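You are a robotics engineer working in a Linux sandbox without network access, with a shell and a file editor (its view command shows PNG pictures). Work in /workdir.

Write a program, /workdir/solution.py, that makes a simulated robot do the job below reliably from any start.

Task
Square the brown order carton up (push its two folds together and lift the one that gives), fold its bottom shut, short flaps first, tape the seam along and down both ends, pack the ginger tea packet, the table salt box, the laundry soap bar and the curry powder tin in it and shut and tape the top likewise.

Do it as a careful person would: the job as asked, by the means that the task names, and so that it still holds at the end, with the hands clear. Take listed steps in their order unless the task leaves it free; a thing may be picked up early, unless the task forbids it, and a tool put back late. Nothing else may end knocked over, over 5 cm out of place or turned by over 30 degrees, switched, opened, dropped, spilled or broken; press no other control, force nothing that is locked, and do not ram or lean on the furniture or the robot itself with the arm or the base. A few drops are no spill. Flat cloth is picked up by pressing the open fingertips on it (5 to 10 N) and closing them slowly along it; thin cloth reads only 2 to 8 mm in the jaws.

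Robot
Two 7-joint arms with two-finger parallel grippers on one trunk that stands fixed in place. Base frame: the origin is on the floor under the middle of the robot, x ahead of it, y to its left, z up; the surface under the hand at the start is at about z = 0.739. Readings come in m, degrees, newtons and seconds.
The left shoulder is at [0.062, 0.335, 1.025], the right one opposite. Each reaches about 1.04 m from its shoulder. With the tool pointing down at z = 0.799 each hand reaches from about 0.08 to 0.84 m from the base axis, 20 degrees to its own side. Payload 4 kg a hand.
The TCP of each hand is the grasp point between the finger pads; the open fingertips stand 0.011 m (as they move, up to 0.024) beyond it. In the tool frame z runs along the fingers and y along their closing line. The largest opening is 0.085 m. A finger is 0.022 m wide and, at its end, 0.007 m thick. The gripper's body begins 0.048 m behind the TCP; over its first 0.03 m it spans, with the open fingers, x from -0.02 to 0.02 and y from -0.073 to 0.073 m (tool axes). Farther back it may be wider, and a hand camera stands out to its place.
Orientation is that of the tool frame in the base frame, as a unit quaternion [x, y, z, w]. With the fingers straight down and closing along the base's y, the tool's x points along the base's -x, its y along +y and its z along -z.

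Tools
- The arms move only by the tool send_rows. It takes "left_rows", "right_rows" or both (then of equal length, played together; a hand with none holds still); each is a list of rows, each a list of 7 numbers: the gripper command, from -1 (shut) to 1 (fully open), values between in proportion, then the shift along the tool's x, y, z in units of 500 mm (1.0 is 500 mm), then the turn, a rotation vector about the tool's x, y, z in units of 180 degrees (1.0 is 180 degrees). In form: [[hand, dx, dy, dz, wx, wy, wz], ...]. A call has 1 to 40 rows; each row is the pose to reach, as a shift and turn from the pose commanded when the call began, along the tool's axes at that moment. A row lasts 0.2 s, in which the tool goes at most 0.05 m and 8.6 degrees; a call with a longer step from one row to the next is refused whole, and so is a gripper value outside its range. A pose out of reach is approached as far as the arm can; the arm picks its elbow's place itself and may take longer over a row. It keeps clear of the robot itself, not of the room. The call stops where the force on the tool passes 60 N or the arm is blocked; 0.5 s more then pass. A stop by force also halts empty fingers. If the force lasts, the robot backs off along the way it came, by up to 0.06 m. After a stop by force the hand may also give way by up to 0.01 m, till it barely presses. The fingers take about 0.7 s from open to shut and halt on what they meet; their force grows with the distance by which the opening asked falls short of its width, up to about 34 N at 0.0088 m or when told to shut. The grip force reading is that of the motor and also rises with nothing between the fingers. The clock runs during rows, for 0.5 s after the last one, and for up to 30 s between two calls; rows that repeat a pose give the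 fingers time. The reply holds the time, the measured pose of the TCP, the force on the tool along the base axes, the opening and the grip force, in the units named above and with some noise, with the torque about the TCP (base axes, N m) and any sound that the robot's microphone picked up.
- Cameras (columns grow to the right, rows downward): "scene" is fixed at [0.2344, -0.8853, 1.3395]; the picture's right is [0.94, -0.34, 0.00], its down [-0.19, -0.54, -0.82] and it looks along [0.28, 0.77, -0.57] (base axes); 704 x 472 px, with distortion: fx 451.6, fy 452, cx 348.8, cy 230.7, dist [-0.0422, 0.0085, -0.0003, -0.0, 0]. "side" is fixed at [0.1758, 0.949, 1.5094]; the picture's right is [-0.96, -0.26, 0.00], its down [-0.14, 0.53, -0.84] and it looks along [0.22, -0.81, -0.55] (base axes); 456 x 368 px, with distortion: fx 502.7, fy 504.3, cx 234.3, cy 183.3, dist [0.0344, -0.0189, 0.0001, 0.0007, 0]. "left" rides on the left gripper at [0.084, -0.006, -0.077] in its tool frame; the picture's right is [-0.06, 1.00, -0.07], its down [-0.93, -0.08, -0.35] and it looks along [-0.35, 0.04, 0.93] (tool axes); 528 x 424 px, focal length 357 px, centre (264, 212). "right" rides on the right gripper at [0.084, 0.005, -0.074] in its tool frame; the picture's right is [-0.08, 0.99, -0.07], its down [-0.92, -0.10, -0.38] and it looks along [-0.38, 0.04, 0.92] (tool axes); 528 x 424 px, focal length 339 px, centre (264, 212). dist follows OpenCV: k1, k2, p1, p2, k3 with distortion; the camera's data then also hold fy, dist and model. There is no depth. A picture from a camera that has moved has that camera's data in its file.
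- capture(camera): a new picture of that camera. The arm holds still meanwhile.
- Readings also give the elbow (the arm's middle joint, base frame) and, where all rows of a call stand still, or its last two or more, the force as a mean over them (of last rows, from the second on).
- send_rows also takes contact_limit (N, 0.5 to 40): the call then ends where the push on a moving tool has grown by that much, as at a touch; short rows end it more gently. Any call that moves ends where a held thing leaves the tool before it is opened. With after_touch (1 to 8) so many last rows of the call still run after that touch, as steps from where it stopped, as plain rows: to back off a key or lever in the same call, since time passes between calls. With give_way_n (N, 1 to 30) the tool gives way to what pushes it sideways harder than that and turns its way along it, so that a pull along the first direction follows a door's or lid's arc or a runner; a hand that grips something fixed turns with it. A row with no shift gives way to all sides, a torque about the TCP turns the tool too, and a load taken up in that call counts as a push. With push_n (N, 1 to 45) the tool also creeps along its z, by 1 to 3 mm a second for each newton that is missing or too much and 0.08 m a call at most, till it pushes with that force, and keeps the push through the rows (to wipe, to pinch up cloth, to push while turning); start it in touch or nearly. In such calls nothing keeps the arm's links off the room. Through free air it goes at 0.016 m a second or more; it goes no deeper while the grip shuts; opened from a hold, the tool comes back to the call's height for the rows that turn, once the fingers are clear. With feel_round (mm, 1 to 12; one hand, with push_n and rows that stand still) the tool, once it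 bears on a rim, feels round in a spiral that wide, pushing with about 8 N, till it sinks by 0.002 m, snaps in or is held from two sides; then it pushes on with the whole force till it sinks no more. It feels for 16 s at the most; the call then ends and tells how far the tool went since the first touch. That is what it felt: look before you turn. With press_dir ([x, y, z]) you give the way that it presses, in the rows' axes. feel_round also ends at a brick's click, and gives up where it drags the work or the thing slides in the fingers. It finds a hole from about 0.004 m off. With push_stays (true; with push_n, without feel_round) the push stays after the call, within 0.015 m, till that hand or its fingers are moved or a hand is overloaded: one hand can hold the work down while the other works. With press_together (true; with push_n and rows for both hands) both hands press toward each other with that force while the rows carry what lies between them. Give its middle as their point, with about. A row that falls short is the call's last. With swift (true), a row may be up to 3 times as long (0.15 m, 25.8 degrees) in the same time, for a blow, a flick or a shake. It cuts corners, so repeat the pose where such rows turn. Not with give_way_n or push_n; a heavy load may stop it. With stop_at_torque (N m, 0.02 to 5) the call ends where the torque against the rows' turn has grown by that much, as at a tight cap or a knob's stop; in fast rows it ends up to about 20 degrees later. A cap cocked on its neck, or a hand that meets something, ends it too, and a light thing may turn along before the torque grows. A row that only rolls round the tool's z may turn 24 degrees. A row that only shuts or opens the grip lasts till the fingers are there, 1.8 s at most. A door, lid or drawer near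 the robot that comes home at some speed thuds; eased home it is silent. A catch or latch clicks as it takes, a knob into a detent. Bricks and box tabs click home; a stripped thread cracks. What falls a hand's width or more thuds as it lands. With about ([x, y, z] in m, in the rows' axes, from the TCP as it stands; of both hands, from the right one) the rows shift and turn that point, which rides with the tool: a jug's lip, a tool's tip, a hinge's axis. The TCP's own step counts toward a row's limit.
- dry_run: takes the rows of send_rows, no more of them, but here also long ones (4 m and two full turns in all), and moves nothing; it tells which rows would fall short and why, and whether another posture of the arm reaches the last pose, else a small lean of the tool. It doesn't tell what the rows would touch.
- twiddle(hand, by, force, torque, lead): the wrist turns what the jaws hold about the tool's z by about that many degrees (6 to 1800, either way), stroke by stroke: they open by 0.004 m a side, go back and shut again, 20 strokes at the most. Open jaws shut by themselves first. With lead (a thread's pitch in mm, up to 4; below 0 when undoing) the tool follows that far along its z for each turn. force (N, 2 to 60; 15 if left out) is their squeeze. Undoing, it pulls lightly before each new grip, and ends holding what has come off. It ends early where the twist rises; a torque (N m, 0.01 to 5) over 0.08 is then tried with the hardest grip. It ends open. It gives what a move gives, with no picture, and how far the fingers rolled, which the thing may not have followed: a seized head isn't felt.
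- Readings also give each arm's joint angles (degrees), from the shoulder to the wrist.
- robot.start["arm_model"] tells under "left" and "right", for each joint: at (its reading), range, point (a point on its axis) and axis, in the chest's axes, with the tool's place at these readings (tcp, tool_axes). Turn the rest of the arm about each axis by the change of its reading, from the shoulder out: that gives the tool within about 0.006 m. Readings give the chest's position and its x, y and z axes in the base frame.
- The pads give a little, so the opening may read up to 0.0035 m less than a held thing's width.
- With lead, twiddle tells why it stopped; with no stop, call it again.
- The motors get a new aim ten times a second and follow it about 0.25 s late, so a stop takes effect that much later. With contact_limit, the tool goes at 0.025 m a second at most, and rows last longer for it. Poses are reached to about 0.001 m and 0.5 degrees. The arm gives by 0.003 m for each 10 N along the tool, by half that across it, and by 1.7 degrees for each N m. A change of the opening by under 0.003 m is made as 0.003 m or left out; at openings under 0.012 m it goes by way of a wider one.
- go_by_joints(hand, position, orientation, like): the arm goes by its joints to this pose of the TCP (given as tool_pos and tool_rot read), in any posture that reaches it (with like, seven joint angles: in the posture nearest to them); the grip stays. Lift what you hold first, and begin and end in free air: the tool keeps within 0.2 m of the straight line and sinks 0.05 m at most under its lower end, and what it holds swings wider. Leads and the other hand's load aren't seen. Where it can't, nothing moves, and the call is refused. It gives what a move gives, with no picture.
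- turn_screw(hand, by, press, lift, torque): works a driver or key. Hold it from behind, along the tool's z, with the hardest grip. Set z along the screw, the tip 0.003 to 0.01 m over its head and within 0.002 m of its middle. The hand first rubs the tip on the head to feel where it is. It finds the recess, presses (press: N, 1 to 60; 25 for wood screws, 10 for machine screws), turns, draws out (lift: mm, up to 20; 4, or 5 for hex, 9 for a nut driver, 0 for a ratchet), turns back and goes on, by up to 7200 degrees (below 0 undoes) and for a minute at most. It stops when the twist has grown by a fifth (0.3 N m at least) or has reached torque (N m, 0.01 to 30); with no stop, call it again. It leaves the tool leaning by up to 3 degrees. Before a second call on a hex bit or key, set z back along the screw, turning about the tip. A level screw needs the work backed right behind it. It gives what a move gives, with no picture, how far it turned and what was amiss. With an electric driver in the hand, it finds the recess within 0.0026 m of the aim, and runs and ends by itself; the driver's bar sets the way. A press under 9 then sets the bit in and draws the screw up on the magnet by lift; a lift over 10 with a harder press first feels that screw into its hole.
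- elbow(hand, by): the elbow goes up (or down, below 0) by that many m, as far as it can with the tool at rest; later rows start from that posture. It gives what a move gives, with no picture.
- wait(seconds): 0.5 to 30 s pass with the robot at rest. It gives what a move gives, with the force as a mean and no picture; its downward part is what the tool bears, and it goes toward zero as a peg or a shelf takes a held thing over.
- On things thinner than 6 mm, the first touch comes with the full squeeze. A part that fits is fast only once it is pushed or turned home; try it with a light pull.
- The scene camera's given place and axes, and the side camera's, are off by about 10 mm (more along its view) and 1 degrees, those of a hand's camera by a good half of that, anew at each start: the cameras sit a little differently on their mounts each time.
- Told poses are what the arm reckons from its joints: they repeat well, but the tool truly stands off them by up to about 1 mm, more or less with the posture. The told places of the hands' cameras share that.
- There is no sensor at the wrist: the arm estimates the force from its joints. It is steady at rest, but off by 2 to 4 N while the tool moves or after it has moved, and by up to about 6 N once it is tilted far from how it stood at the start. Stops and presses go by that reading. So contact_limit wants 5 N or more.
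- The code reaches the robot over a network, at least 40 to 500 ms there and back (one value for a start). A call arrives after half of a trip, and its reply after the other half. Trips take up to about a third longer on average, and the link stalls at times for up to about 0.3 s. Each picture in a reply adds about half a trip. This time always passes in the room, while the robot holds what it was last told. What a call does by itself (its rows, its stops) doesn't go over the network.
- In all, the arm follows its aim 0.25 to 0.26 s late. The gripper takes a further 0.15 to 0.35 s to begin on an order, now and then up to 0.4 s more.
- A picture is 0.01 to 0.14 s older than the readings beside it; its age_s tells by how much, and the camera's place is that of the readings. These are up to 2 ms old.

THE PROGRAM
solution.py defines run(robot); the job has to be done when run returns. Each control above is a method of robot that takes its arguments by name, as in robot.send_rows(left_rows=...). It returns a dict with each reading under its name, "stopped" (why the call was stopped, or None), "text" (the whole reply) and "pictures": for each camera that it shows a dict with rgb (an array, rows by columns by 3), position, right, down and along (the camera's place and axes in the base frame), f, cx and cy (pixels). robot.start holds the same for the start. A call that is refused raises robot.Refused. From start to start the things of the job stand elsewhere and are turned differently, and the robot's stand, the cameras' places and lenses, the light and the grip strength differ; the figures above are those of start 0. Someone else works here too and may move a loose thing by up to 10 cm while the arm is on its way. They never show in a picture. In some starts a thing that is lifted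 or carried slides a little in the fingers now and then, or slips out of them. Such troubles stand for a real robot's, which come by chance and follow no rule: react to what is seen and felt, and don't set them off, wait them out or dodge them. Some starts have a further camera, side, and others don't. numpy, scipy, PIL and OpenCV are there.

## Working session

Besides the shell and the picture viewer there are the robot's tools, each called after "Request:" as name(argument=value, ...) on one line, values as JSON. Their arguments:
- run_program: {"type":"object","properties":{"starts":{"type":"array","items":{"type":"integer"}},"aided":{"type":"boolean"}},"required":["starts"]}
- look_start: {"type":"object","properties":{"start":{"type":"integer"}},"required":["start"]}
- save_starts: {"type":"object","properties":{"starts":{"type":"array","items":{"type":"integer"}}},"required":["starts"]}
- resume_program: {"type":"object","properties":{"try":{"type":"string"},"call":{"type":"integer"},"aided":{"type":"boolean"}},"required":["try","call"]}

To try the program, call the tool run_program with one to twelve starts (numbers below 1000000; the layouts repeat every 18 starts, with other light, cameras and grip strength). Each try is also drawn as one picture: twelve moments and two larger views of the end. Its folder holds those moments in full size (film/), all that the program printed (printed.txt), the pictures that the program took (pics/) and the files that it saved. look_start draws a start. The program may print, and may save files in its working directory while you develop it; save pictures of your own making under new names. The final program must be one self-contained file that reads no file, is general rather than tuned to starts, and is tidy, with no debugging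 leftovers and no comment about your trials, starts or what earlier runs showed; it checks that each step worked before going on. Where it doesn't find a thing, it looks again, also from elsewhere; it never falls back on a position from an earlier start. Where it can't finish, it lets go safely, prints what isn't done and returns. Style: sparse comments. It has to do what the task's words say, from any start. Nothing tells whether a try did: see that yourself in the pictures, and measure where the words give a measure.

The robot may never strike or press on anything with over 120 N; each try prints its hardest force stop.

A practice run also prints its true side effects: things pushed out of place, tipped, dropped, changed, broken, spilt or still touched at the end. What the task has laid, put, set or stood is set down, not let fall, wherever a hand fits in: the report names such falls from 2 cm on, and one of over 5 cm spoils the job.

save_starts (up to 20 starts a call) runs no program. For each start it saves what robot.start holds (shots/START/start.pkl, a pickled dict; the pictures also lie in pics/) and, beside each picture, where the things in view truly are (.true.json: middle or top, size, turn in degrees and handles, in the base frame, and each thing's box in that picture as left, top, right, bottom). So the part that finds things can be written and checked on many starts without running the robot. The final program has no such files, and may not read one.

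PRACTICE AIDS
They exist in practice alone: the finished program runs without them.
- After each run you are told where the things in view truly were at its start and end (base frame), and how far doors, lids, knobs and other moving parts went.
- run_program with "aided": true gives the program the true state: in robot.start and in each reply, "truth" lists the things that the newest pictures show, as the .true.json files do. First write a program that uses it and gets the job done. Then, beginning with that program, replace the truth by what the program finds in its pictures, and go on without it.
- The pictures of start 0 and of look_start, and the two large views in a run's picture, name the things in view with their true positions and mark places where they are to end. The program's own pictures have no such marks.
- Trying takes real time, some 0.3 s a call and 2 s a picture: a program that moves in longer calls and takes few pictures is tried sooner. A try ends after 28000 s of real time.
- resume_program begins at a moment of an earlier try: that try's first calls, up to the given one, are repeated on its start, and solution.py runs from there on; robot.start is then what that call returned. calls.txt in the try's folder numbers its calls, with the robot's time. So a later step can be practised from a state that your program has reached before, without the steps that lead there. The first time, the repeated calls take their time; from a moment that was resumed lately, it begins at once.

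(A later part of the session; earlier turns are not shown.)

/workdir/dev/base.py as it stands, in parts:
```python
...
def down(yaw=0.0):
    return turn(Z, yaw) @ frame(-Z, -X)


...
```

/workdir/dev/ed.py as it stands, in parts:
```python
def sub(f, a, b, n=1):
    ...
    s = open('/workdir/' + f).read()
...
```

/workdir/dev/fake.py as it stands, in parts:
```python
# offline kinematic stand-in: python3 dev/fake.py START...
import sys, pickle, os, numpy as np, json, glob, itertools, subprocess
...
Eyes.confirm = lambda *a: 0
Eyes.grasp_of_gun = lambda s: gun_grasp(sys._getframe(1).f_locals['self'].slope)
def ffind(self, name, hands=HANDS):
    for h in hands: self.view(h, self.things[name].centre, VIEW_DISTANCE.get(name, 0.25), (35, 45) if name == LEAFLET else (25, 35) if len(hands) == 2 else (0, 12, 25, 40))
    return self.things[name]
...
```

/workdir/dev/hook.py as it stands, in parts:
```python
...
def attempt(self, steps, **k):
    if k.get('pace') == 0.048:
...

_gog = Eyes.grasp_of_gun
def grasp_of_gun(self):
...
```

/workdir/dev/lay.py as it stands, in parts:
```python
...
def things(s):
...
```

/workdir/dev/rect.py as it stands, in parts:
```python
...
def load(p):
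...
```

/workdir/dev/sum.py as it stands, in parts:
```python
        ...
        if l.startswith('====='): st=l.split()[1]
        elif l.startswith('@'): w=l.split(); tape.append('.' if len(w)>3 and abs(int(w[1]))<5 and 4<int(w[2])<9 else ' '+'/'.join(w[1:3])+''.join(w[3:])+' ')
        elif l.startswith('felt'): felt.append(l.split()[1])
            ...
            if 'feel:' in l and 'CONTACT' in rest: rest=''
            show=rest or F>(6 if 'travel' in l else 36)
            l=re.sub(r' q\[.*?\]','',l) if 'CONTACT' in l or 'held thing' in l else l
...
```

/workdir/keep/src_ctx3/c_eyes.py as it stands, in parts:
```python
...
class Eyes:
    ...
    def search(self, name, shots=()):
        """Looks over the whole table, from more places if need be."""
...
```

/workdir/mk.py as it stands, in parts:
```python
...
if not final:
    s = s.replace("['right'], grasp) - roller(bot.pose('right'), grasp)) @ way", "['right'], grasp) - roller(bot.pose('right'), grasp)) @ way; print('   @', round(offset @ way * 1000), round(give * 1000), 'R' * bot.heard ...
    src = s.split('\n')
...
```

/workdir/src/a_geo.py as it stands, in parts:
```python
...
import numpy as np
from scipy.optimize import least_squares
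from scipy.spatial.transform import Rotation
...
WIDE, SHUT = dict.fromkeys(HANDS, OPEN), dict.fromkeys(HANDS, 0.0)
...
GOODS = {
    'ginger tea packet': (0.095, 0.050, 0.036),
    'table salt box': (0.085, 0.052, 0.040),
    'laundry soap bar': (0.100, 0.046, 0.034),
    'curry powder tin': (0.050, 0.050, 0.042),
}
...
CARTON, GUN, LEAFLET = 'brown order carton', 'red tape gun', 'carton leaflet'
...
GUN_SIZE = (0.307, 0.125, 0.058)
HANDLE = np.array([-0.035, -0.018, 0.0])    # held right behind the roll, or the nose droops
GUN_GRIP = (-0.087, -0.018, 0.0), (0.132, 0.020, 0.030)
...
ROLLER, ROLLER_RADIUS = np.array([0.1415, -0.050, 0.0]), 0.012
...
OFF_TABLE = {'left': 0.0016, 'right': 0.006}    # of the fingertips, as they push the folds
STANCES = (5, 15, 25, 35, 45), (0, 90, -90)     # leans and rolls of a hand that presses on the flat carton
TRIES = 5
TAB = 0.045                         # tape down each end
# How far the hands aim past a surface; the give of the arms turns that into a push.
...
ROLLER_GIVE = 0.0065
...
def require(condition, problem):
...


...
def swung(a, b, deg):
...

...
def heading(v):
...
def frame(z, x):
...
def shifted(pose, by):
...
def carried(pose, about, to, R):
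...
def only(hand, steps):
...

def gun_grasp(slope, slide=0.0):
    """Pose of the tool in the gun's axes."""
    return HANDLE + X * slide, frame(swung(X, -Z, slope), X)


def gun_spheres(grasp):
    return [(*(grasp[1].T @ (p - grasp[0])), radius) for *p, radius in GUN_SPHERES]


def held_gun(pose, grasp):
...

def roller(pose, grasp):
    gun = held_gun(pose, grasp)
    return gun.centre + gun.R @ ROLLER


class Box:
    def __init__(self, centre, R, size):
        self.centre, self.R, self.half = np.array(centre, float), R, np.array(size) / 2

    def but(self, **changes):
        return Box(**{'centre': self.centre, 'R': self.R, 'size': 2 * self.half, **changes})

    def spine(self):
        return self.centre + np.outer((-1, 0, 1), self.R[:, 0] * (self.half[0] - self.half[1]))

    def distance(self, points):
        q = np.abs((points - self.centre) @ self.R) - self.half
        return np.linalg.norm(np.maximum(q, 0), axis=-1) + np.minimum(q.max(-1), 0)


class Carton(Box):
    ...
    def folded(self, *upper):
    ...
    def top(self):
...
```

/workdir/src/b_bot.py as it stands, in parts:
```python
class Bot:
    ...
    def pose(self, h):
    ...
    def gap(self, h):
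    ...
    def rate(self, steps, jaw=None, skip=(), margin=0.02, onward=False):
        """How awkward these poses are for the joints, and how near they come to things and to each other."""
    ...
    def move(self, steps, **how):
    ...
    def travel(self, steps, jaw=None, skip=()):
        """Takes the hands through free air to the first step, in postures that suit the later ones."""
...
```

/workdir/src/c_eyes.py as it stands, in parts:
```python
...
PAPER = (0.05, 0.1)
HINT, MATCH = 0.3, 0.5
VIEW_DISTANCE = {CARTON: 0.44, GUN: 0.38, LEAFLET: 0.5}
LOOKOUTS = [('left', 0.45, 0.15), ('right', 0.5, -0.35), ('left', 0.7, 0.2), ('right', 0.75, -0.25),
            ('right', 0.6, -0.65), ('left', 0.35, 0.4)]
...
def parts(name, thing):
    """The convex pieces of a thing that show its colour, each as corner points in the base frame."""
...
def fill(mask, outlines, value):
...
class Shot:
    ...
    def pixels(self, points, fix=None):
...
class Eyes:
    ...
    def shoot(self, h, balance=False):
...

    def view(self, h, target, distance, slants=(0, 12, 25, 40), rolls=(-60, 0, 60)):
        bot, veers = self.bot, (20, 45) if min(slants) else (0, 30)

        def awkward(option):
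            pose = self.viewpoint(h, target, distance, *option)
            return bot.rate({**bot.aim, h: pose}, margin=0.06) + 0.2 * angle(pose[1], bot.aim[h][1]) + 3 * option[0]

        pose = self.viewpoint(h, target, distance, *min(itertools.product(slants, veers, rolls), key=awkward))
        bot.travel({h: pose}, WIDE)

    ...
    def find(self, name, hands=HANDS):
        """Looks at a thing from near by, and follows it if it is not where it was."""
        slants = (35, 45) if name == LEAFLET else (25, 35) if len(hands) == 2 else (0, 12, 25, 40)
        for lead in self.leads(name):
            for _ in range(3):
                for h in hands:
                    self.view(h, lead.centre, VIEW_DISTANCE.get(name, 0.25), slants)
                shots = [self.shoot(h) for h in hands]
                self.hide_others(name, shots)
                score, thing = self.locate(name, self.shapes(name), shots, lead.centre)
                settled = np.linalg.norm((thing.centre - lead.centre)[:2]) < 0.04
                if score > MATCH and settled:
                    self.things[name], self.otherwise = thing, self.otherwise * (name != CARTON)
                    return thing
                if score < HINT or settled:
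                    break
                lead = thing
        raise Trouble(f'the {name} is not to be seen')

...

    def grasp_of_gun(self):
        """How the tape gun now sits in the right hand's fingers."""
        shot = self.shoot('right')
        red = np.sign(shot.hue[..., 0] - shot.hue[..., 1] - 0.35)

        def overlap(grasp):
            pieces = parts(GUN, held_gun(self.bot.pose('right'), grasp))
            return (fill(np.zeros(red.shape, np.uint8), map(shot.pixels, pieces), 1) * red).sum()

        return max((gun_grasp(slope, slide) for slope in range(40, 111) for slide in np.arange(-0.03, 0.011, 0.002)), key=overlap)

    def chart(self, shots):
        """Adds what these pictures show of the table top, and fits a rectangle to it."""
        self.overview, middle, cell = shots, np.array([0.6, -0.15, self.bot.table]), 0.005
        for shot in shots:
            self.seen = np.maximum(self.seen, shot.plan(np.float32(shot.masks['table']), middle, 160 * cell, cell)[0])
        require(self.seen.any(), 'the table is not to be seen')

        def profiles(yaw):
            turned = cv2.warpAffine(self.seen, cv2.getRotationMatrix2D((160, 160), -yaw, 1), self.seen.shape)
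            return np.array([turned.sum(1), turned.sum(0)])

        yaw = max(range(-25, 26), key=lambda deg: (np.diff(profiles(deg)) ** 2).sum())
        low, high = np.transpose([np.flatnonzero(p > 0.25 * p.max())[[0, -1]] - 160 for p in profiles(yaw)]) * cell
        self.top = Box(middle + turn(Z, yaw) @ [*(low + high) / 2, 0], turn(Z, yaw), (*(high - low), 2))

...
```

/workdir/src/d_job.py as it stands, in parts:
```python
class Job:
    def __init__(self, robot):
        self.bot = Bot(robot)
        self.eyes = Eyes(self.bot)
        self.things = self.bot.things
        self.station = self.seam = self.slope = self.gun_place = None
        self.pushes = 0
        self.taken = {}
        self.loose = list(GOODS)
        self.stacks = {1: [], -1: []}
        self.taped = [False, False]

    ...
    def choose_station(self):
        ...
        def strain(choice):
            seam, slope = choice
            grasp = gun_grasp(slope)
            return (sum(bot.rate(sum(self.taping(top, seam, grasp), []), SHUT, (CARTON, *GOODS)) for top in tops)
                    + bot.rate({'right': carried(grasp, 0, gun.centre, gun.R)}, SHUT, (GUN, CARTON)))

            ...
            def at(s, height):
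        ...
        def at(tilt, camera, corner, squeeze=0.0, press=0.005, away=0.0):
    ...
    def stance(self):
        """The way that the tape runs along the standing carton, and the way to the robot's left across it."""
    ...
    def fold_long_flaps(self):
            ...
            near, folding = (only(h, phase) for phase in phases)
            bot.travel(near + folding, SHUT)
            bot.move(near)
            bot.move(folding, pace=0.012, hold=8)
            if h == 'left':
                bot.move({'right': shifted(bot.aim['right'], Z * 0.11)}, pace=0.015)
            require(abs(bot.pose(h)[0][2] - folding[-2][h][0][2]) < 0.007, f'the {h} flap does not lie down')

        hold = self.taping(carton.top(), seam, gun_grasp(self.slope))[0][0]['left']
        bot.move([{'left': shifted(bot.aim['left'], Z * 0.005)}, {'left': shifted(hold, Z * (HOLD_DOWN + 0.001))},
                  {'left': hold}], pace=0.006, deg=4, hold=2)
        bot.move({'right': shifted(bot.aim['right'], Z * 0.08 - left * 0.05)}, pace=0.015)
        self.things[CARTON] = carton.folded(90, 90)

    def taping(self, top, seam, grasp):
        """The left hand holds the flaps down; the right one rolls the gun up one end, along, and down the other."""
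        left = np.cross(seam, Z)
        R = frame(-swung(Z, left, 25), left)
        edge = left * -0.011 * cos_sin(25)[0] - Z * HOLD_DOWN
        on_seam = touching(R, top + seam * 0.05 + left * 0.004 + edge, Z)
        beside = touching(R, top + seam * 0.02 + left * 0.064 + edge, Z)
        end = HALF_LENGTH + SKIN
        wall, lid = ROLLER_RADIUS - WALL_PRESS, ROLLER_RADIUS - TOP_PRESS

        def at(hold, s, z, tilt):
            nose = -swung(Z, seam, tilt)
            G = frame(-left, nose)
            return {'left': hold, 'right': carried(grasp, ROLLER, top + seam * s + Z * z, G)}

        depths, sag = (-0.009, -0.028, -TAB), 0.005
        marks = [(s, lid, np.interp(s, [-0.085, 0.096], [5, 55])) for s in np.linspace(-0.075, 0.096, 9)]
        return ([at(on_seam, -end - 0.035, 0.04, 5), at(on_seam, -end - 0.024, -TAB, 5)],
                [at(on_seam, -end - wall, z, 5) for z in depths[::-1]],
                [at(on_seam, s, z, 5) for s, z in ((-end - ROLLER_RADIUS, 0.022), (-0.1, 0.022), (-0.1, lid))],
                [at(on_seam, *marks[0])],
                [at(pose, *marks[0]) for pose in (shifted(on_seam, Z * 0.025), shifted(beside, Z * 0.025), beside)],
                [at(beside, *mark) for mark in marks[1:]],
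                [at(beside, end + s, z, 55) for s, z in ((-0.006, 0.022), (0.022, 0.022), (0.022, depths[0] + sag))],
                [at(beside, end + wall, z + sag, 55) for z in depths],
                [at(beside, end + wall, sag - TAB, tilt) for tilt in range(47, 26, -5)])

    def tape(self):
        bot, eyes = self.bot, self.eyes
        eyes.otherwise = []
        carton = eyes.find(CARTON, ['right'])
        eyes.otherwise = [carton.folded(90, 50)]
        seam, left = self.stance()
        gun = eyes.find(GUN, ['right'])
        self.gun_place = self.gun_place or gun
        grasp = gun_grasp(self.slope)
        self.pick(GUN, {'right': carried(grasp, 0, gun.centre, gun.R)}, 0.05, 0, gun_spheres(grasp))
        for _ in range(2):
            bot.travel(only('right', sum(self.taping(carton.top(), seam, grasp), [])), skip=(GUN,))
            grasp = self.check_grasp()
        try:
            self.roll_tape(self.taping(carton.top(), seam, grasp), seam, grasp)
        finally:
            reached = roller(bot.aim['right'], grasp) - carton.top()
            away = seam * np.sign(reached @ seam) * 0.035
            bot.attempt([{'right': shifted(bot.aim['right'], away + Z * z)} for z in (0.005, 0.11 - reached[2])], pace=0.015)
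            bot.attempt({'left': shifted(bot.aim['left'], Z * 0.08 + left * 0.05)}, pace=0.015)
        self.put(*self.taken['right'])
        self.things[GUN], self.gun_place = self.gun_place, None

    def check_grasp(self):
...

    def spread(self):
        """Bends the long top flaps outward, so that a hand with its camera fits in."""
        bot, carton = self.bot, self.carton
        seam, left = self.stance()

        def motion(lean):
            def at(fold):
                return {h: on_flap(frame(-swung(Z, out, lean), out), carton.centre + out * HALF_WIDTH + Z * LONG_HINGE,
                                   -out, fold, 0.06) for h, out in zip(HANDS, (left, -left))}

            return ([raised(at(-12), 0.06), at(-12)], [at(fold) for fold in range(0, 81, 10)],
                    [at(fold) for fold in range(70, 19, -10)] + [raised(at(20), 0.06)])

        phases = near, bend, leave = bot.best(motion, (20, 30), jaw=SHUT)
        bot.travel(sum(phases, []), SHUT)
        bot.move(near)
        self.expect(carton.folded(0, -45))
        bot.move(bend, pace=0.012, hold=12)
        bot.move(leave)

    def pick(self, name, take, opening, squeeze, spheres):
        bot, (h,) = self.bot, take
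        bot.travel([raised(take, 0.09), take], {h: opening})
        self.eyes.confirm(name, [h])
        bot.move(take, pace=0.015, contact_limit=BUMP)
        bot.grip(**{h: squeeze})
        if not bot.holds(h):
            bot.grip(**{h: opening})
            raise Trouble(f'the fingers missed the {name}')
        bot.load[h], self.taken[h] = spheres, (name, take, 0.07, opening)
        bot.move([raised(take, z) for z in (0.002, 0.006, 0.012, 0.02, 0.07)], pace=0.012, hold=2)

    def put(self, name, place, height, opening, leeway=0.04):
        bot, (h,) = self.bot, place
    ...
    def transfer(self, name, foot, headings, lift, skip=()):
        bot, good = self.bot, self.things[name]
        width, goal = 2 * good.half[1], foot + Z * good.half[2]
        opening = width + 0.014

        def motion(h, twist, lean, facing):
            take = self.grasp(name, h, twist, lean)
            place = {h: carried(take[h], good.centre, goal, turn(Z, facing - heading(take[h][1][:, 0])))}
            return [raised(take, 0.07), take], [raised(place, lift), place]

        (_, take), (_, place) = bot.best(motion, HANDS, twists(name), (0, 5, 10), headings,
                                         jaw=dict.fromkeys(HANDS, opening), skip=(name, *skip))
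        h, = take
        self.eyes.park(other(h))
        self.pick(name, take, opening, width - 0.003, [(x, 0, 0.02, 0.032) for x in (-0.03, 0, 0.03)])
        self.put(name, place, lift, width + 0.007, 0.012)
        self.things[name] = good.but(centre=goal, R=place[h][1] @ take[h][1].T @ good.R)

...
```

```bash
cd /workdir && python3 - <<'E'
exec(open('/workdir/dev/ed.py').read())
def cut(f,a,b,new):
    p='/workdir/src/'+f; s=open(p).read(); i=s.index(a); j=s.index(b,i); open(p,'w').write(s[:i]+new+s[j:])
open('/workdir/dev/ed.py','a').write('''
def cut(f, a, b, new):
    p = '/workdir/' + {'a': 'src/a_geo.py', 'b': 'src/b_bot.py', 'c': 'src/c_eyes.py', 'd': 'src/d_job.py', 'h': 'dev/hook.py'}.get(f, f)
    s = open(p).read(); i = s.index(a); j = s.index(b, i) if b else len(s); open(p, 'w').write(s[:i] + new + s[j:])
''')
exec(open('/workdir/dev/ed.py').read())
sub('a',"from scipy.optimize","from scipy.ndimage import map_coordinates\nfrom scipy.optimize")
sub('a',"[-0.035, -0.018, 0.0]","[-0.034, -0.018, 0.0]")
sub('a',"STANCES = (5, 15, 25, 35, 45), (0, 90, -90)     #","STANCES = range(-15, 46, 10), (0, 90, -90)      #")
sub('a',"TAB = 0.045 ","TAB = 0.043 ")
cut('a','def gun_grasp','def gun_spheres','''def gun_grasp(slope, slide=0.0, aside=0.0):
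    """Pose of the tool in the gun's axes."""
    return HANDLE + (slide, aside, 0), frame(swung(X, -Z, slope), X)


''')
cut('a','def roller(','class Box','''def wielded(steps, grasp, offset=0):
    """Turns steps that give the pose of the gun's roller into steps of the right hand."""
    return [{**step, 'right': carried(grasp, ROLLER, *shifted(step['right'], offset))} for step in steps]


''')
cut('c','    def grasp_of_gun','    def chart','''    def gun_in_hand(self, guess):
        """Slope and slide of the right hand's grasp on the tape gun, from the rim of its red hub."""
        shot = self.shoot('right')
        red = cv2.medianBlur(np.uint8(shot.hue[..., 0] - shot.hue[..., 1] > 0.35), 7)
        blobs = sorted(cv2.findContours(red, cv2.RETR_EXTERNAL, cv2.CHAIN_APPROX_SIMPLE)[0], key=cv2.contourArea)
        hub = fill(np.zeros_like(red), blobs[-1:], 1)
        depth = cv2.distanceTransform(hub, cv2.DIST_L2, 0) - cv2.distanceTransform(1 - hub, cv2.DIST_L2, 0)

        def misfit(x):
            rim = parts(GUN, held_gun(self.bot.pose('right'), gun_grasp(*x)))[1]
            return map_coordinates(depth, shot.pixels(rim).T[::-1], float, order=1)

        fitted = least_squares(misfit, [*guess, 0], x_scale=(1, 0.001, 0.001))
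        return fitted.x[:2] if np.count_nonzero(fitted.fun) > 7 and np.abs(fitted.fun).max() < 6 else np.array(guess)

''')
sub('c',"slants=(0, 12, 25, 40), rolls","slants=SLANTS, rolls")
sub('c',"if len(hands) == 2 else (0, 12, 25, 40)","if len(hands) == 2 else SLANTS")
sub('c',"HINT, MATCH = 0.3, 0.5\n","HINT, MATCH = 0.3, 0.5\nSLANTS = (-12, 0, 12, 25, 40)\n")
sub('c',"(20, 45) if min(slants) else (0, 30)","(20, 45) if min(slants) > 0 else (0, 30)")
sub('c',"3 * option[0]","3 * abs(option[0])")
sub('d',"        self.station = self.seam = self.slope = self.gun_place = None\n","        self.station = self.seam = self.slope = None\n        self.gun_place = self.gun_seen = self.gun_bias = self.gun_hold = None\n")
sub('d',"bot.rate(sum(self.taping(top, seam, grasp), []), SHUT, (CARTON, *GOODS)) for top in tops)","bot.rate(wielded(sum(self.taping(top, seam), []), grasp), SHUT, (CARTON, *GOODS)) for top in tops)")
sub('d',"self.taping(carton.top(), seam, gun_grasp(self.slope))[0][0]['left']","self.taping(carton.top(), seam)[0][0]['left']")
sub('d',"def taping(self, top, seam, grasp):","def taping(self, top, seam):")
sub('d',"the right one rolls the gun up one end, along, and down the other","the gun's roller goes up one end, along, and down the other")
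cut('d',"        def at(hold, s, z, tilt):","    def spread(self):",'''        def at(hold, s, z, tilt):
            return {'left': hold, 'right': (top + seam * s + Z * z, frame(-left, -swung(Z, seam, tilt)))}

        depths, sag = (-0.01, -0.027, -TAB), 0.005
        marks = [(s, lid, np.interp(s, [-0.085, 0.104], [5, 55])) for s in np.linspace(-0.098, 0.104, 10)]
        return ([at(on_seam, -end - 0.035, 0.04, 5), at(on_seam, -end - 0.024, -TAB, 5)],
                [at(on_seam, -end - wall, z, 5) for z in depths[::-1]],
                [at(on_seam, s, 0.022, 5) for s in (-end - ROLLER_RADIUS, marks[0][0])],
                [at(on_seam, *mark) for mark in marks[:2]],
                [at(pose, *marks[1]) for pose in (shifted(on_seam, Z * 0.025), shifted(beside, Z * 0.025), beside)],
                [at(beside, *mark) for mark in marks[2:]],
                [at(beside, end + s, z, 55) for s, z in ((-0.004, 0.02), (0.02, 0.02), (0.02, depths[0] + sag))],
                [at(beside, end + wall, z + sag, 55) for z in depths],
                [at(beside, end + wall, sag - TAB, tilt) for tilt in range(47, 26, -5)])

    def tape(self):
        bot, eyes = self.bot, self.eyes
        eyes.otherwise = []
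        carton = eyes.find(CARTON, ['right'])
        eyes.otherwise = [carton.folded(90, 50)]
        seam, left = self.stance()
        phases = self.taping(carton.top(), seam)
        self.take_gun()
        for _ in range(2):
            bot.travel(only('right', wielded(sum(phases, []), self.gun_hold)), skip=(GUN,))
            self.check_gun()
        try:
            self.roll_tape(*phases)
        finally:
            reached = self.roller() - carton.top()
            away = seam * np.sign(reached @ seam) * 0.035
            bot.attempt([{'right': shifted(bot.aim['right'], away + Z * z)} for z in (0.005, 0.11 - reached[2])], pace=0.015)
            bot.attempt({'left': shifted(bot.aim['left'], Z * 0.08 + left * 0.05)}, pace=0.015)
        self.put(*self.taken['right'])
        self.things[GUN], self.gun_place = self.gun_place, None

    def take_gun(self):
        gun = self.eyes.find(GUN, ['right'])
        self.gun_place = self.gun_place or gun
        grasp = gun_grasp(self.slope)
        take = {'right': carried(grasp, 0, gun.centre, gun.R)}
        self.seize(GUN, take, 0.05, 0, gun_spheres(grasp))
        self.gun_seen = self.eyes.gun_in_hand((self.slope, 0))
        self.gun_bias = self.gun_seen - (self.slope, 0)
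        self.lift(take)
        self.check_gun()

    def check_gun(self):
        """Follows the gun where it has slid or turned in the fingers."""
        self.gun_seen = self.eyes.gun_in_hand(self.gun_seen)
        self.gun_hold = gun_grasp(*self.gun_seen - self.gun_bias)
        self.bot.load['right'] = gun_spheres(self.gun_hold)
        self.taken['right'] = GUN, {'right': carried(self.gun_hold, 0, self.gun_place.centre, self.gun_place.R)}, 0.07, 0.05

    def roller(self):
        gun = held_gun(self.bot.pose('right'), self.gun_hold)
        return gun.centre + gun.R @ ROLLER

    def roll_tape(self, near, up, over, start, swap, along, corner, down, cut):
        """The tape is heard to rip off the roll for each stretch that sticks, and to snap when it is cut."""
        bot, offset = self.bot, np.zeros(3)
        seam, left = self.stance()

        def go(steps, shift=offset, pace=0.005):
            bot.move(only('right', wielded(steps, self.gun_hold, shift)), pace=pace, deg=3, hold=2)

        def lay(marks, way):
            for before, mark in zip(marks[1:2] + marks, marks):
                bot.heard = ''
                for _ in range(8):
                    go([mark])
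                    stuck, off = 'rip' in bot.heard, self.roller() - mark['right'][0]
                    lack = ROLLER_GIVE - (offset - off) @ way
                    offset[:] += way * np.clip(lack, -0.002 if stuck else 0.001, 0.003) - left * (off @ left) / 2
                    if stuck:
                        break
                    if lack < 0:
                        self.check_gun()
                        go([mark, before], way * -0.014)
                        go([before])
                require(stuck and ('snap' not in bot.heard or mark is down[-1]), 'the tape does not stick')

        def begin(lead, marks, way, doubt):
            go(lead, 0, 0.012)
            offset[:] = -way * doubt
            lay(marks, way)

        require(abs(bot.gap('right') - 0.022) < 0.005, f'the {GUN} sits askew in the fingers')
        begin(near, up, seam, 0.007)
        begin(over, start, -Z, 0.001)
        bot.move(only('left', swap), pace=0.015, hold=2)
        lay(along, -Z)
        begin(corner, down, -seam, 0.003)
        for step in cut:
            if not bot.heard.endswith('snap'):
                go([step])
        require('snap' in bot.heard, 'the tape was not cut')

''')
sub('d',"def pick(self","def seize(self")
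sub('d',"""(name, take, 0.07, opening)
        bot.move(""","""(name, take, 0.07, opening)

    def lift(self, take):
        self.bot.move(""")
sub('d',"""        self.pick(name, take, opening, width - 0.003, [(x, 0, 0.02, 0.032) for x in (-0.03, 0, 0.03)])
""","""        self.seize(name, take, opening, width - 0.003, [(x, 0, 0.02, 0.032) for x in (-0.03, 0, 0.03)])
        self.lift(take)
""")
cut('h','_gog = Eyes',None,'''_gog = Job.check_gun
def check_gun(self):
    _gog(self); grasp = self.gun_hold
    g, t = held_gun(self.bot.pose('right'), grasp), self.bot.robot.T.get(GUN)
    s = ''
    if t:
        c, h = (g.R.T @ (np.array(v) - g.centre) for v in (t['centre'], t['handles'][0]))
        s = f'true: nose {math.degrees(math.atan2(c[2] - h[2], c[0] - h[0])):+.1f} centre {(c * 1000).round()}'
    print('   GUN droop', round(self.slope + heading(grasp[1][[0, 2], 2]), 1), 'slide', round((grasp[0] - HANDLE)[0] * 1000), 'bias', (self.gun_bias * [1, 1000]).round(1), s)
Job.check_gun = check_gun
''')
cut('mk.py',"    s = s.replace(\"['right']","    src = s","""    s = s.replace("(offset - off) @ way", "(offset - off) @ way; print('   @', round(offset @ way * 1000), round((ROLLER_GIVE - lack) * 1000), 'R' * bot.heard.count('rip') or '-', round(off @ left * 1000), round(offset @ left * 1000))")
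""")
sub('dev/sum.py',"""tape.append('.' if len(w)>3 and abs(int(w[1]))<5 and 4<int(w[2])<9 else ' '+'/'.join(w[1:3])+''.join(w[3:])+' ')""","""tape.append({'R':'.','RR':':','-':'_'}.get(w[3],w[3]) if int(w[1])<7 and int(w[2])<(9 if 'R' in w[3] else 7) and abs(int(w[4]))<6 else ' '+'/'.join(w[1:5])+' ')
        elif l.startswith('GUN'): show=abs(float(l.split()[2]))>2.5 or 'nose' in l and abs(float(re.search(r'nose (\\S+)',l)[1]))>1.6 or 'bias [0. 0.]' in l""")
sub('dev/sum.py',"F>(6 if 'travel' in l else 36)","F>(6 if 'travel' in l else 44)")
sub('dev/fake.py',"Eyes.grasp_of_gun = lambda s: gun_grasp(sys._getframe(1).f_locals['self'].slope)","Eyes.gun_in_hand = lambda s, g: np.array(g, float)")
sub('dev/fake.py',"else (0, 12, 25, 40))","else SLANTS)")
E
./fk.sh 1 | cut -c1-500; W=150 ./l.sh 056_start199 283 294; ./mk.py
```

```text
1 [ 0.44  -0.14   0.759] 205 80 flat [ 0.37  -0.193  0.745] in the way 2
    sho:370(1,8,35,55) !Wtape:rS240q6=110@14/42 !Wput:rS174q6=105@8/27 !Wline:l17-r7:-18@26/27 sho:492(1,0,35,55) lon:236(L,45,16,1) 
283 851s line_up:leave) |l F[0 -2 -2] gap35 g0 |r F[0 1 0] gap35 g0 
284 854s achieve:travel |l F[-2 -3 -2] gap85 g0 q[13 24 4 89 -50 75 110] 
285 861s achieve:travel |r F[0 2 0] gap85 g0 q[-86 16 -54 111 -37 77 118] 
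 find 287 s83 s83 f94 f94  err [0.7 0.4 -1.9] dy0.2 corner 88.5 folds [90. 90. 1. 1.] | rw:88 fbf:90 lbf:90 rbf:90 [0.422, -0.086, 0.791] y19.0 t90 mo
===== 9 spread the top flaps call 287 cpu 29
 best spread motion [(9, (20,))] 
288 869s spread:travel |r F[1 1 2] gap0 g24 q[-12 24 -19 93 -12 68 -72] 
289 877s spread:travel |l F[-1 -2 -1] gap0 g24 q[75 32 49 90 -43 58 -123] 
290 878s spread:near) |l F[-1 -1 -2] gap0 g24 |r F[1 2 2] gap0 g23 
291 883s spread:bend |l F[-1 -2 1] gap0 g19 d[0 -1 2] |r F[0 4 7] gap0 g19 d[-1 0 2] 
292 886s spread:leave) |l F[-1 0 -2] gap0 g23 |r F[2 1 3] gap0 g23 
293 894s achieve:travel |l F[0 -2 -2] gap85 g0 q[17 20 0 88 -41 74 135] 
294 901s achieve:travel |r F[1 2 4] gap85 g0 q[-88 17 -58 111 -36 76 117] 
 find 296 s77 s65 f84 f23  err [1.2 -0. -1.9] dy0.1 corner 88.4 folds [90. 90. 0. -41.] | ftf:-43 btf:-43 lbf:90 rw:88 bbf:90 fbf:90 [0.431, -0.117, 0
===== 10 pack the goods call 296 cpu 30
```

Request:
run_program(starts=[199], aided=true)

```text
start 199: the program ran to its end; ended at 1178 s after 411 calls; force stops 0; side effects: none; picture: runs/058_start199/film.png
truly, at the start (base frame, m): brown order carton middle [0.392, -0.12, 0.741], turned -107.0 degrees; ginger tea packet middle [0.412, 0.117, 0.757], turned 32.0 degrees; brown order carton inside top [0.35, -0.107, 0.818], turned -107.0 degrees; table salt box middle [0.573, 0.209, 0.759], turned 16.0 degrees; laundry soap bar middle [0.558, 0.103, 0.756], turned -152.0 degrees; curry powder tin middle [0.43, 0.287, 0.76], turned 84.0 degrees; brown order carton front top flap middle [0.477, -0.145, 0.741], turned to 0.0 degrees (shut 90.0, open 0.0); brown order carton left top flap middle [0.482, -0.115, 0.747], turned to 0.0 degrees (shut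 90.0, open 0.0); brown order carton back top flap middle [0.434, -0.289, 0.75], turned to 0.0 degrees (shut 90.0, open 0.0); carton leaflet middle [0.731, -0.244, 0.872], turned -85.0 degrees; brown order carton left wall middle [0.401, -0.091, 0.747], turned to 2.0 degrees (shut 90.0, open 0.0); brown order carton right top flap middle [0.421, -0.316, 0.743], turned to -0.0 degrees (shut 90.0, open 0.0); brown order carton back wall middle [0.349, -0.263, 0.75], turned to 178.0 degrees (shut 90.0, open 0.0); brown order carton right wall middle [0.34, -0.292, 0.743], turned to 2.0 degrees (shut 90.0, open 0.0); brown order carton left bottom flap middle [0.32, -0.066, 0.747], turned to 0.0 degrees (shut 90.0, open 0.0); brown order carton front bottom flap middle [0.307, -0.094, 0.741], turned to 0.0 degrees (shut 90.0, open 0.0)
truly, at the end (base frame, m): brown order carton middle [0.435, -0.12, 0.791], turned 20.0 degrees; ginger tea packet middle [0.426, -0.206, 0.764], turned -70.0 degrees; brown order carton inside top [0.461, -0.192, 0.747], turned 20.0 degrees; table salt box middle [0.425, -0.206, 0.802], turned -70.0 degrees; laundry soap bar middle [0.498, -0.182, 0.763], turned 110.0 degrees; curry powder tin middle [0.497, -0.179, 0.801], turned 94.0 degrees; brown order carton left top flap middle [0.397, -0.215, 0.838], turned to 90.0 degrees (shut 90.0, open 0.0); brown order carton front top flap middle [0.448, -0.156, 0.842], turned to 90.3 degrees (shut 90.0, open 0.0); brown order carton back top flap middle [0.475, -0.228, 0.842], turned to 90.3 degrees (shut 90.0, open 0.0); brown order carton right top flap middle [0.526, -0.169, 0.838], turned to 90.0 degrees (shut 90.0, open 0.0); brown order carton left wall middle [0.361, -0.229, 0.791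], turned to 89.6 degrees (shut 90.0, open 0.0); brown order carton back wall middle [0.488, -0.264, 0.791], turned to 90.4 degrees (shut 90.0, open 0.0); brown order carton right wall middle [0.562, -0.156, 0.791], turned to 89.6 degrees (shut 90.0, open 0.0); brown order carton left bottom flap middle [0.397, -0.215, 0.745], turned to 89.7 degrees (shut 90.0, open 0.0); brown order carton front bottom flap middle [0.448, -0.156, 0.741], turned to 90.0 degrees (shut 90.0, open 0.0); brown order carton back bottom flap middle [0.475, -0.228, 0.741], turned to 90.0 degrees (shut 90.0, open 0.0)
truly, parts that move: brown order carton front top flap turns from 90 (shut) to 0 (open) degrees: 0 at the start, -77.5 to 90.6 on the way, 90.3 at the end; brown order carton left top flap turns from 90 (shut) to 0 (open) degrees: 0 at the start, -1.6 to 94.9 on the way, 90 at the end; brown order carton back top flap turns from 90 (shut) to 0 (open) degrees: 0 at the start, -76.7 to 90.3 on the way, 90.3 at the end; brown order carton left wall turns from 90 (shut) to 0 (open) degrees: 2 at the start, 2 to 134.6 on the way, 89.6 at the end; brown order carton right top flap turns from 90 (shut) to 0 (open) degrees: -0 at the start, -1.5 to 95.1 on the way, 90 at the end; brown order carton back wall turns from 90 (shut) to 0 (open) degrees: 178 at the start, 45.4 to 178 on the way, 90.4 at the end; brown order carton right wall turns from 90 (shut) to 0 (open) degrees: 2 at the start, 2 to 134.6 on the way, 89.6 at the end; brown order carton left bottom flap turns from 90 (shut) to 0 (open) degrees: 0 at the start, -0.5 to 94 on the way, 89.7 at the end
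reached 12 end setbacks 0
```

```bash
cd /workdir && dev/sum.py | cut -c1-900
```

```text
## 058_start199 layout 1
[0] station [0.45 -0.16 0.758] 200 90 flat [0.371 -0.192 0.745] in the way 2
[1] 85 200s put:bot.attempt(raised(place, -0.001), |l F[0 2 -2] gap46 g17 d[0 0 6] stopped in row 8 (left hand): CONTACT
[4] best tumble motion [(911, ('right', -30, 40))] rS188q6=106@16/17,r8-tape-1@1/17
[7] !! way view 100238 lS100002q6=96@0/29
[9] find 263 s78 s65 f76 f21 brown orde err [1.7 -0.1 -1.6] dy0.3 corner 90.0 folds [90. 90. 0. -40.] moved [12. -32.] 0
   felt -1.8 0.5 0.5 tape _......:...:.....S|_......:...:.....S| time 1176s
```

Request:
run_program(starts=[200,202,204], aided=true)

```text
start 200: the program ran to its end; ended at 1178 s after 414 calls; force stops 0; side effects: none; picture: runs/059_start200/film.png
truly, at the start (base frame, m): brown order carton middle [0.592, -0.087, 0.751], turned -118.0 degrees; ginger tea packet middle [0.43, 0.049, 0.767], turned -110.0 degrees; brown order carton inside top [0.553, -0.066, 0.827], turned -118.0 degrees; table salt box middle [0.373, 0.182, 0.769], turned 155.0 degrees; laundry soap bar middle [0.647, 0.214, 0.766], turned -98.0 degrees; curry powder tin middle [0.601, 0.062, 0.77], turned 140.0 degrees; brown order carton back wall middle [0.523, -0.219, 0.76], turned to 178.0 degrees (shut 90.0, open 0.0); brown order carton back bottom flap middle [0.444, -0.178, 0.76], turned to 0.0 degrees (shut 90.0, open 0.0); brown order carton right wall middle [0.509, -0.246, 0.753], turned to 2.0 degrees (shut 90.0, open 0.0); brown order carton right bottom flap middle [0.433, -0.207, 0.753], turned to -0.0 degrees (shut 90.0, open 0.0); brown order carton back top flap middle [0.601, -0.261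, 0.76], turned to 0.0 degrees (shut 90.0, open 0.0); brown order carton front bottom flap middle [0.513, -0.045, 0.751], turned to 0.0 degrees (shut 90.0, open 0.0); brown order carton left wall middle [0.606, -0.06, 0.757], turned to 2.0 degrees (shut 90.0, open 0.0); brown order carton left bottom flap middle [0.531, -0.021, 0.757], turned to 0.0 degrees (shut 90.0, open 0.0); brown order carton right top flap middle [0.584, -0.285, 0.753], turned to -0.0 degrees (shut 90.0, open 0.0); brown order carton front top flap middle [0.671, -0.128, 0.751], turned to 0.0 degrees (shut 90.0, open 0.0)
truly, at the end (base frame, m): brown order carton middle [0.437, 0.029, 0.801], turned 24.0 degrees; ginger tea packet middle [0.434, -0.056, 0.814], turned -66.0 degrees; brown order carton inside top [0.469, -0.041, 0.757], turned 24.0 degrees; table salt box middle [0.436, -0.056, 0.776], turned 114.0 degrees; laundry soap bar middle [0.505, -0.026, 0.773], turned -66.0 degrees; curry powder tin middle [0.505, -0.025, 0.811], turned 118.0 degrees; brown order carton front top flap middle [0.453, -0.005, 0.852], turned to 90.3 degrees (shut 90.0, open 0.0); brown order carton right top flap middle [0.532, -0.012, 0.848], turned to 90.0 degrees (shut 90.0, open 0.0); brown order carton back top flap middle [0.486, -0.075, 0.852], turned to 89.9 degrees (shut 90.0, open 0.0); brown order carton left top flap middle [0.407, -0.068, 0.848], turned to 90.0 degrees (shut 90.0, open 0.0); brown order carton back wall middle [0.502, -0.11, 0.801], turned to 90.7 degrees (shut 90.0, open 0.0); brown order carton right wall middle [0.567, 0.004, 0.801], turned to 89.3 degrees (shut 90.0, open 0.0); brown order carton left wall middle [0.372, -0.084, 0.801], turned to 89.3 degrees (shut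 90.0, open 0.0); brown order carton right bottom flap middle [0.532, -0.012, 0.754], turned to 89.7 degrees (shut 90.0, open 0.0); brown order carton front bottom flap middle [0.453, -0.005, 0.751], turned to 90.0 degrees (shut 90.0, open 0.0); brown order carton left bottom flap middle [0.407, -0.068, 0.754], turned to 89.7 degrees (shut 90.0, open 0.0)
truly, parts that move: brown order carton back wall turns from 90 (shut) to 0 (open) degrees: 178 at the start, 46.9 to 178 on the way, 90.7 at the end; brown order carton back bottom flap turns from 90 (shut) to 0 (open) degrees: 0 at the start, 0 to 90.3 on the way, 90 at the end; brown order carton right wall turns from 90 (shut) to 0 (open) degrees: 2 at the start, 2 to 133.1 on the way, 89.3 at the end; brown order carton right bottom flap turns from 90 (shut) to 0 (open) degrees: -0 at the start, -0.2 to 93.7 on the way, 89.7 at the end; brown order carton back top flap turns from 90 (shut) to 0 (open) degrees: 0 at the start, -80.3 to 90.3 on the way, 89.9 at the end; brown order carton front bottom flap turns from 90 (shut) to 0 (open) degrees: 0 at the start, 0 to 90.6 on the way, 90 at the end; brown order carton left wall turns from 90 (shut) to 0 (open) degrees: 2 at the start, 2 to 133.1 on the way, 89.3 at the end; brown order carton left bottom flap turns from 90 (shut) to 0 (open) degrees: 0 at the start, -0.2 to 93.4 on the way, 89.7 at the end
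reached 12 end setbacks 0

start 202: the program ran to its end; ended at 1187 s after 449 calls; force stops 0; side effects: none; picture: runs/059_start202/film.png
truly, at the start (base frame, m): brown order carton middle [0.524, -0.236, 0.738], turned -125.0 degrees; ginger tea packet middle [0.403, -0.032, 0.754], turned 13.0 degrees; brown order carton inside top [0.488, -0.21, 0.814], turned -125.0 degrees; table salt box middle [0.563, 0.045, 0.756], turned 36.0 degrees; laundry soap bar middle [0.346, -0.173, 0.753], turned -132.0 degrees; curry powder tin middle [0.617, -0.013, 0.757], turned 144.0 degrees; brown order carton back wall middle [0.438, -0.358, 0.747], turned to 178.0 degrees (shut 90.0, open 0.0); brown order carton back top flap middle [0.511, -0.409, 0.747], turned to 0.0 degrees (shut 90.0, open 0.0); brown order carton right wall middle [0.421, -0.383, 0.74], turned to 2.0 degrees (shut 90.0, open 0.0); brown order carton right top flap middle [0.49, -0.432, 0.74], turned to -0.0 degrees (shut 90.0, open 0.0); brown order carton back bottom flap middle [0.365, -0.307, 0.747], turned to 0.0 degrees (shut 90.0, open 0.0); brown order carton right bottom flap middle [0.351, -0.334, 0.74], turned to -0.0 degrees (shut 90.0, open 0.0); brown order carton front top flap middle [0.597, -0.287, 0.738], turned to 0.0 degrees (shut 90.0, open 0.0); brown order carton left wall middle [0.542, -0.211, 0.744], turned to 2.0 degrees (shut 90.0, open 0.0); brown order carton left top flap middle [0.611, -0.26, 0.744], turned to 0.0 degrees (shut 90.0, open 0.0); brown order carton front bottom flap middle [0.451, -0.185, 0.738], turned to 0.0 degrees (shut 90.0, open 0.0)
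truly, at the end (base frame, m): brown order carton middle [0.479, -0.06, 0.788], turned 14.0 degrees; ginger tea packet middle [0.462, -0.144, 0.761], turned -75.0 degrees; brown order carton inside top [0.498, -0.134, 0.744], turned 14.0 degrees; table salt box middle [0.462, -0.144, 0.799], turned -76.0 degrees; laundry soap bar middle [0.536, -0.127, 0.76], turned -76.0 degrees; curry powder tin middle [0.537, -0.126, 0.798], turned 169.0 degrees; brown order carton front top flap middle [0.488, -0.097, 0.839], turned to 90.3 degrees (shut 90.0, open 0.0); brown order carton back top flap middle [0.509, -0.171, 0.839], turned to 90.3 degrees (shut 90.0, open 0.0); brown order carton left top flap middle [0.432, -0.151, 0.835], turned to 90.0 degrees (shut 90.0, open 0.0); brown order carton right top flap middle [0.565, -0.117, 0.835], turned to 90.0 degrees (shut 90.0, open 0.0); brown order carton back wall middle [0.518, -0.208, 0.788], turned to 90.6 degrees (shut 90.0, open 0.0); brown order carton left wall middle [0.395, -0.161, 0.788], turned to 89.4 degrees (shut 90.0, open 0.0); brown order carton right wall middle [0.602, -0.108, 0.788], turned to 89.4 degrees (shut 90.0, open 0.0); brown order carton left bottom flap middle [0.432, -0.151, 0.741], turned to 89.7 degrees (shut 90.0, open 0.0); brown order carton back bottom flap middle [0.509, -0.171, 0.738], turned to 90.0 degrees (shut 90.0, open 0.0); brown order carton front bottom flap middle [0.488, -0.097, 0.738], turned to 90.0 degrees (shut 90.0, open 0.0)
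truly, parts that move: brown order carton back wall turns from 90 (shut) to 0 (open) degrees: 178 at the start, 46.9 to 178 on the way, 90.6 at the end; brown order carton back top flap turns from 90 (shut) to 0 (open) degrees: 0 at the start, -80.5 to 90.3 on the way, 90.3 at the end; brown order carton right wall turns from 90 (shut) to 0 (open) degrees: 2 at the start, 2 to 133.1 on the way, 89.4 at the end; brown order carton right top flap turns from 90 (shut) to 0 (open) degrees: -0 at the start, -2.2 to 95.4 on the way, 90 at the end; brown order carton back bottom flap turns from 90 (shut) to 0 (open) degrees: 0 at the start, 0 to 90.3 on the way, 90 at the end; brown order carton right bottom flap turns from 90 (shut) to 0 (open) degrees: -0 at the start, -0 to 94.5 on the way, 89.7 at the end; brown order carton front top flap turns from 90 (shut) to 0 (open) degrees: 0 at the start, -78.2 to 90.6 on the way, 90.3 at the end; brown order carton left wall turns from 90 (shut) to 0 (open) degrees: 2 at the start, 2 to 133.1 on the way, 89.4 at the end
reached 12 end setbacks 0

start 204: the program ran to its end; ended at 1394 s after 518 calls; force stops 0; side effects: none; picture: runs/059_start204/film.png
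truly, at the start (base frame, m): brown order carton middle [0.42, -0.046, 0.745], turned -95.0 degrees; ginger tea packet middle [0.264, 0.173, 0.761], turned 92.0 degrees; brown order carton inside top [0.375, -0.042, 0.822], turned -95.0 degrees; table salt box middle [0.597, 0.105, 0.763], turned -129.0 degrees; laundry soap bar middle [0.379, 0.14, 0.76], turned -148.0 degrees; curry powder tin middle [0.613, 0.211, 0.764], turned 2.0 degrees; brown order carton back top flap middle [0.495, -0.203, 0.754], turned to 0.0 degrees (shut 90.0, open 0.0); brown order carton front top flap middle [0.508, -0.054, 0.745], turned to 0.0 degrees (shut 90.0, open 0.0); brown order carton back wall middle [0.407, -0.196, 0.754], turned to 178.0 degrees (shut 90.0, open 0.0); brown order carton left top flap middle [0.507, -0.024, 0.751], turned to 0.0 degrees (shut 90.0, open 0.0); brown order carton left wall middle [0.422, -0.016, 0.751], turned to 2.0 degrees (shut 90.0, open 0.0); brown order carton back bottom flap middle [0.318, -0.188, 0.754], turned to 0.0 degrees (shut 90.0, open 0.0); carton leaflet middle [0.779, -0.025, 0.876], turned -87.0 degrees; brown order carton front bottom flap middle [0.331, -0.039, 0.745], turned to 0.0 degrees (shut 90.0, open 0.0); brown order carton left bottom flap middle [0.338, -0.009, 0.751], turned to 0.0 degrees (shut 90.0, open 0.0); red tape gun middle [0.477, -0.49, 0.772], turned -15.0 degrees
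truly, at the end (base frame, m): brown order carton middle [0.479, -0.068, 0.795], turned 14.0 degrees; ginger tea packet middle [0.465, -0.151, 0.768], turned 104.0 degrees; brown order carton inside top [0.498, -0.143, 0.751], turned 14.0 degrees; table salt box middle [0.463, -0.153, 0.806], turned 104.0 degrees; laundry soap bar middle [0.537, -0.134, 0.767], turned 104.0 degrees; brown order carton front top flap middle [0.488, -0.105, 0.846], turned to 90.3 degrees (shut 90.0, open 0.0); brown order carton back top flap middle [0.513, -0.179, 0.846], turned to 90.2 degrees (shut 90.0, open 0.0); brown order carton left top flap middle [0.434, -0.157, 0.842], turned to 90.0 degrees (shut 90.0, open 0.0); brown order carton right top flap middle [0.567, -0.127, 0.842], turned to 90.0 degrees (shut 90.0, open 0.0); brown order carton back wall middle [0.522, -0.216, 0.795], turned to 92.3 degrees (shut 90.0, open 0.0); brown order carton left wall middle [0.397, -0.168, 0.795], turned to 87.7 degrees (shut 90.0, open 0.0); brown order carton right wall middle [0.604, -0.116, 0.795], turned to 87.7 degrees (shut 90.0, open 0.0); red tape gun middle [0.485, -0.492, 0.772], turned -15.0 degrees; brown order carton left bottom flap middle [0.434, -0.157, 0.749], turned to 89.7 degrees (shut 90.0, open 0.0); brown order carton front bottom flap middle [0.488, -0.105, 0.745], turned to 90.0 degrees (shut 90.0, open 0.0); brown order carton back bottom flap middle [0.513, -0.179, 0.745], turned to 90.0 degrees (shut 90.0, open 0.0)
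truly, parts that move: brown order carton back top flap turns from 90 (shut) to 0 (open) degrees: 0 at the start, -78.7 to 90.3 on the way, 90.2 at the end; brown order carton front top flap turns from 90 (shut) to 0 (open) degrees: 0 at the start, -78.6 to 90.5 on the way, 90.3 at the end; brown order carton back wall turns from 90 (shut) to 0 (open) degrees: 178 at the start, 47.8 to 178 on the way, 92.3 at the end; brown order carton left top flap turns from 90 (shut) to 0 (open) degrees: 0 at the start, -1.8 to 96.5 on the way, 90 at the end; brown order carton left wall turns from 90 (shut) to 0 (open) degrees: 2 at the start, 2 to 132.2 on the way, 87.7 at the end; brown order carton back bottom flap turns from 90 (shut) to 0 (open) degrees: 0 at the start, 0 to 90.3 on the way, 90 at the end; brown order carton front bottom flap turns from 90 (shut) to 0 (open) degrees: 0 at the start, 0 to 90.5 on the way, 90 at the end; brown order carton left bottom flap turns from 90 (shut) to 0 (open) degrees: 0 at the start, -0.2 to 94.8 on the way, 89.7 at the end
reached 12 end setbacks 2
```

```bash
cd /workdir && dev/sum.py | cut -c1-600
```

```text
## 059_start200 layout 2
[0] station [0.47 -0.04 0.768] 205 95 flat [0.556 -0.154 0.755] in the way 4
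[3] 129 312s square:crease, pace=0.012, hold= |l F[-1 0 0] gap0 g24 |r F[2 0 2] gap85 g0 d[1 -30 24] stopped in row 5 (right hand): the held thing left the tool; the commanded pose is now the measured one
[11] GUN droop 3.0 slide 4 bias [-3.4 4. ] true: nose +3.0 centre [4. -0. 2.]
   felt 8.2 0.7 -0.5 tape _......:...:.....S|_... -1/9/R/1 ..:....:....S| time 1176s
## 059_start202 layout 4
[0] station [0.5 -0.14 0.755] 195 90 flat [0.481 -0.298 0.741] in the way 4
[4] !! way view 100210 lS100002q6=96@2/26
[6] GUN droop 1.7 slide -6 bias [-5.3 4.8] true: nose -4.7 centre [-5. -1. -3.]
[6] GUN droop 2.2 slide -6 bias [-5.3 4.8] true: nose -3.9 centre [-4. -1. -2.]
[6] GUN droop 2.0 slide -6 bias [-5.3 4.8] true: nose -3.9 centre [-5. -1. -2.]
[6] GUN droop 2.1 slide -6 bias [-5.3 4.8] true: nose -4.1 centre [-5. -0. -2.]
[6] GUN droop 1.5 slide -6 bias [-5.3 4.8] true: nose -4.9 centre [-5. -1. -2.]
[6] GUN droop 2.2 slide -5 bias [-5.3 4.8] true: nose -4.6 centre [-4. -0. -2.]
[6] GUN droop 2.5 slide -6 bias [-5.3 4.8] true: nose -4.5 centre [-4. 0. -3.]
[7] find 264 s92 s83 f90 f31 brown orde err [0.7 0.6 -3.5] dy-8.1 corner 89.3 folds [90. 90. 0. 0.] moved [2. 1.] 0
[7] !! way view 100209 lS100001q6=88@0/26
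[11] GUN droop -2.8 slide -2 bias [-4.1 3.7] true: nose -2.7 centre [-2. -0. -1.]
[11] GUN droop -2.3 slide -1 bias [-4.1 3.7] true: nose -2.1 centre [-2. -0. -1.]
   felt -5.0 0.8 -0.0 tape ._ -3/7/-/-1 -2/7/-/-1 -1/8/-/0 0/8/-/0 1/8/-/0 .....:... 8/5/RR/0 9/5/R/0 11/6/R/-1 __.. 8/5/R/-1 S|......:...:.._...S| time 1186s
## 059_start204 layout 6
[0] !! way park 3273 lS3097q7=175@0/22
[0] station [0.5 -0.14 0.763] 195 90 flat [0.414 -0.122 0.75 ] in the way 2
[4] best tumble motion [(859, ('right', -40, 40))] r8-tape-1@1/17
[6] GUN droop 13.6 slide -4 bias [-0.2 0.2] true: nose +0.1 centre [-1. -0. -0.]
[6] GUN droop 14.6 slide -6 bias [-0.2 0.2] true: nose -0.7 centre [-0. -1. -1.]
[6] GUN droop 14.3 slide -6 bias [-0.2 0.2] true: nose -0.8 centre [-1. -0. -0.]
[6] 219 548s put:travel |r F[0 0 0] gap0 g19 stopped in row 15 (right hand): the held thing left the tool; the commanded pose is now the measured one thud
[6] Setback: the right hand lost what it held
[6] find 243 s35 f36 s74 f98 s79 f100 red tape g at [0.411 -0.715 0.772] y61 moved [-67. -225.] 76
[6] GUN droop 11.9 slide -3 bias [0.8 -0.9] true: nose +0.8 centre [1. -1. 1.]
[6] GUN droop 14.8 slide -4 bias [0.8 -0.9] true: nose +0.1 centre [1. -1. -0.]
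[6] GUN droop 14.7 slide -4 bias [0.8 -0.9] true: nose +0.3 centre [1. -1. 0.]
[6] 283 713s put:bot.attempt(raised(place, -0.001), |r F[-1 0 1] gap22 g23 d[-1 0 2] stopped in row 8 (right hand): CONTACT
[11] 444 1206s lift:self.[raised(take, z) for |r F[0 -1 0] gap0 g19 stopped in row 11 (right hand): the held thing left the tool; the commanded pose is now the measured one
[11] Setback: the right hand lost what it held
[11] find 470 s73 f75 s81 f100 red tape g at [0.482 -0.561 0.772] y4 moved [1. -71.] 18
[11] GUN droop 6.3 slide -3 bias [0.7 -0.6] true: nose -0.8 centre [0. -1. 0.]
[11] GUN droop 9.6 slide -3 bias [0.7 -0.6] true: nose -0.1 centre [0. -1. 0.]
[11] GUN droop 9.5 slide -3 bias [0.7 -0.6] true: nose -0.1 centre [-0. -0. 0.]
[11] 510 1373s put:bot.attempt(raised(place, -0.001), |r F[-1 0 2] gap22 g23 d[0 0 4] stopped in row 8 (right hand): CONTACT
   felt 3.4 -0.4 -1.2 tape _.........:.. 7/6/R/-1 ____ 7/6/R/0 8/5/R/0 10/5/R/0 S|_.....:....:. 7/5/R/0 __.. 8/4/R/1 S|_.......:.... 8/4/RR/0 __..S| 8/4/RR/0 S| time 1392s
```

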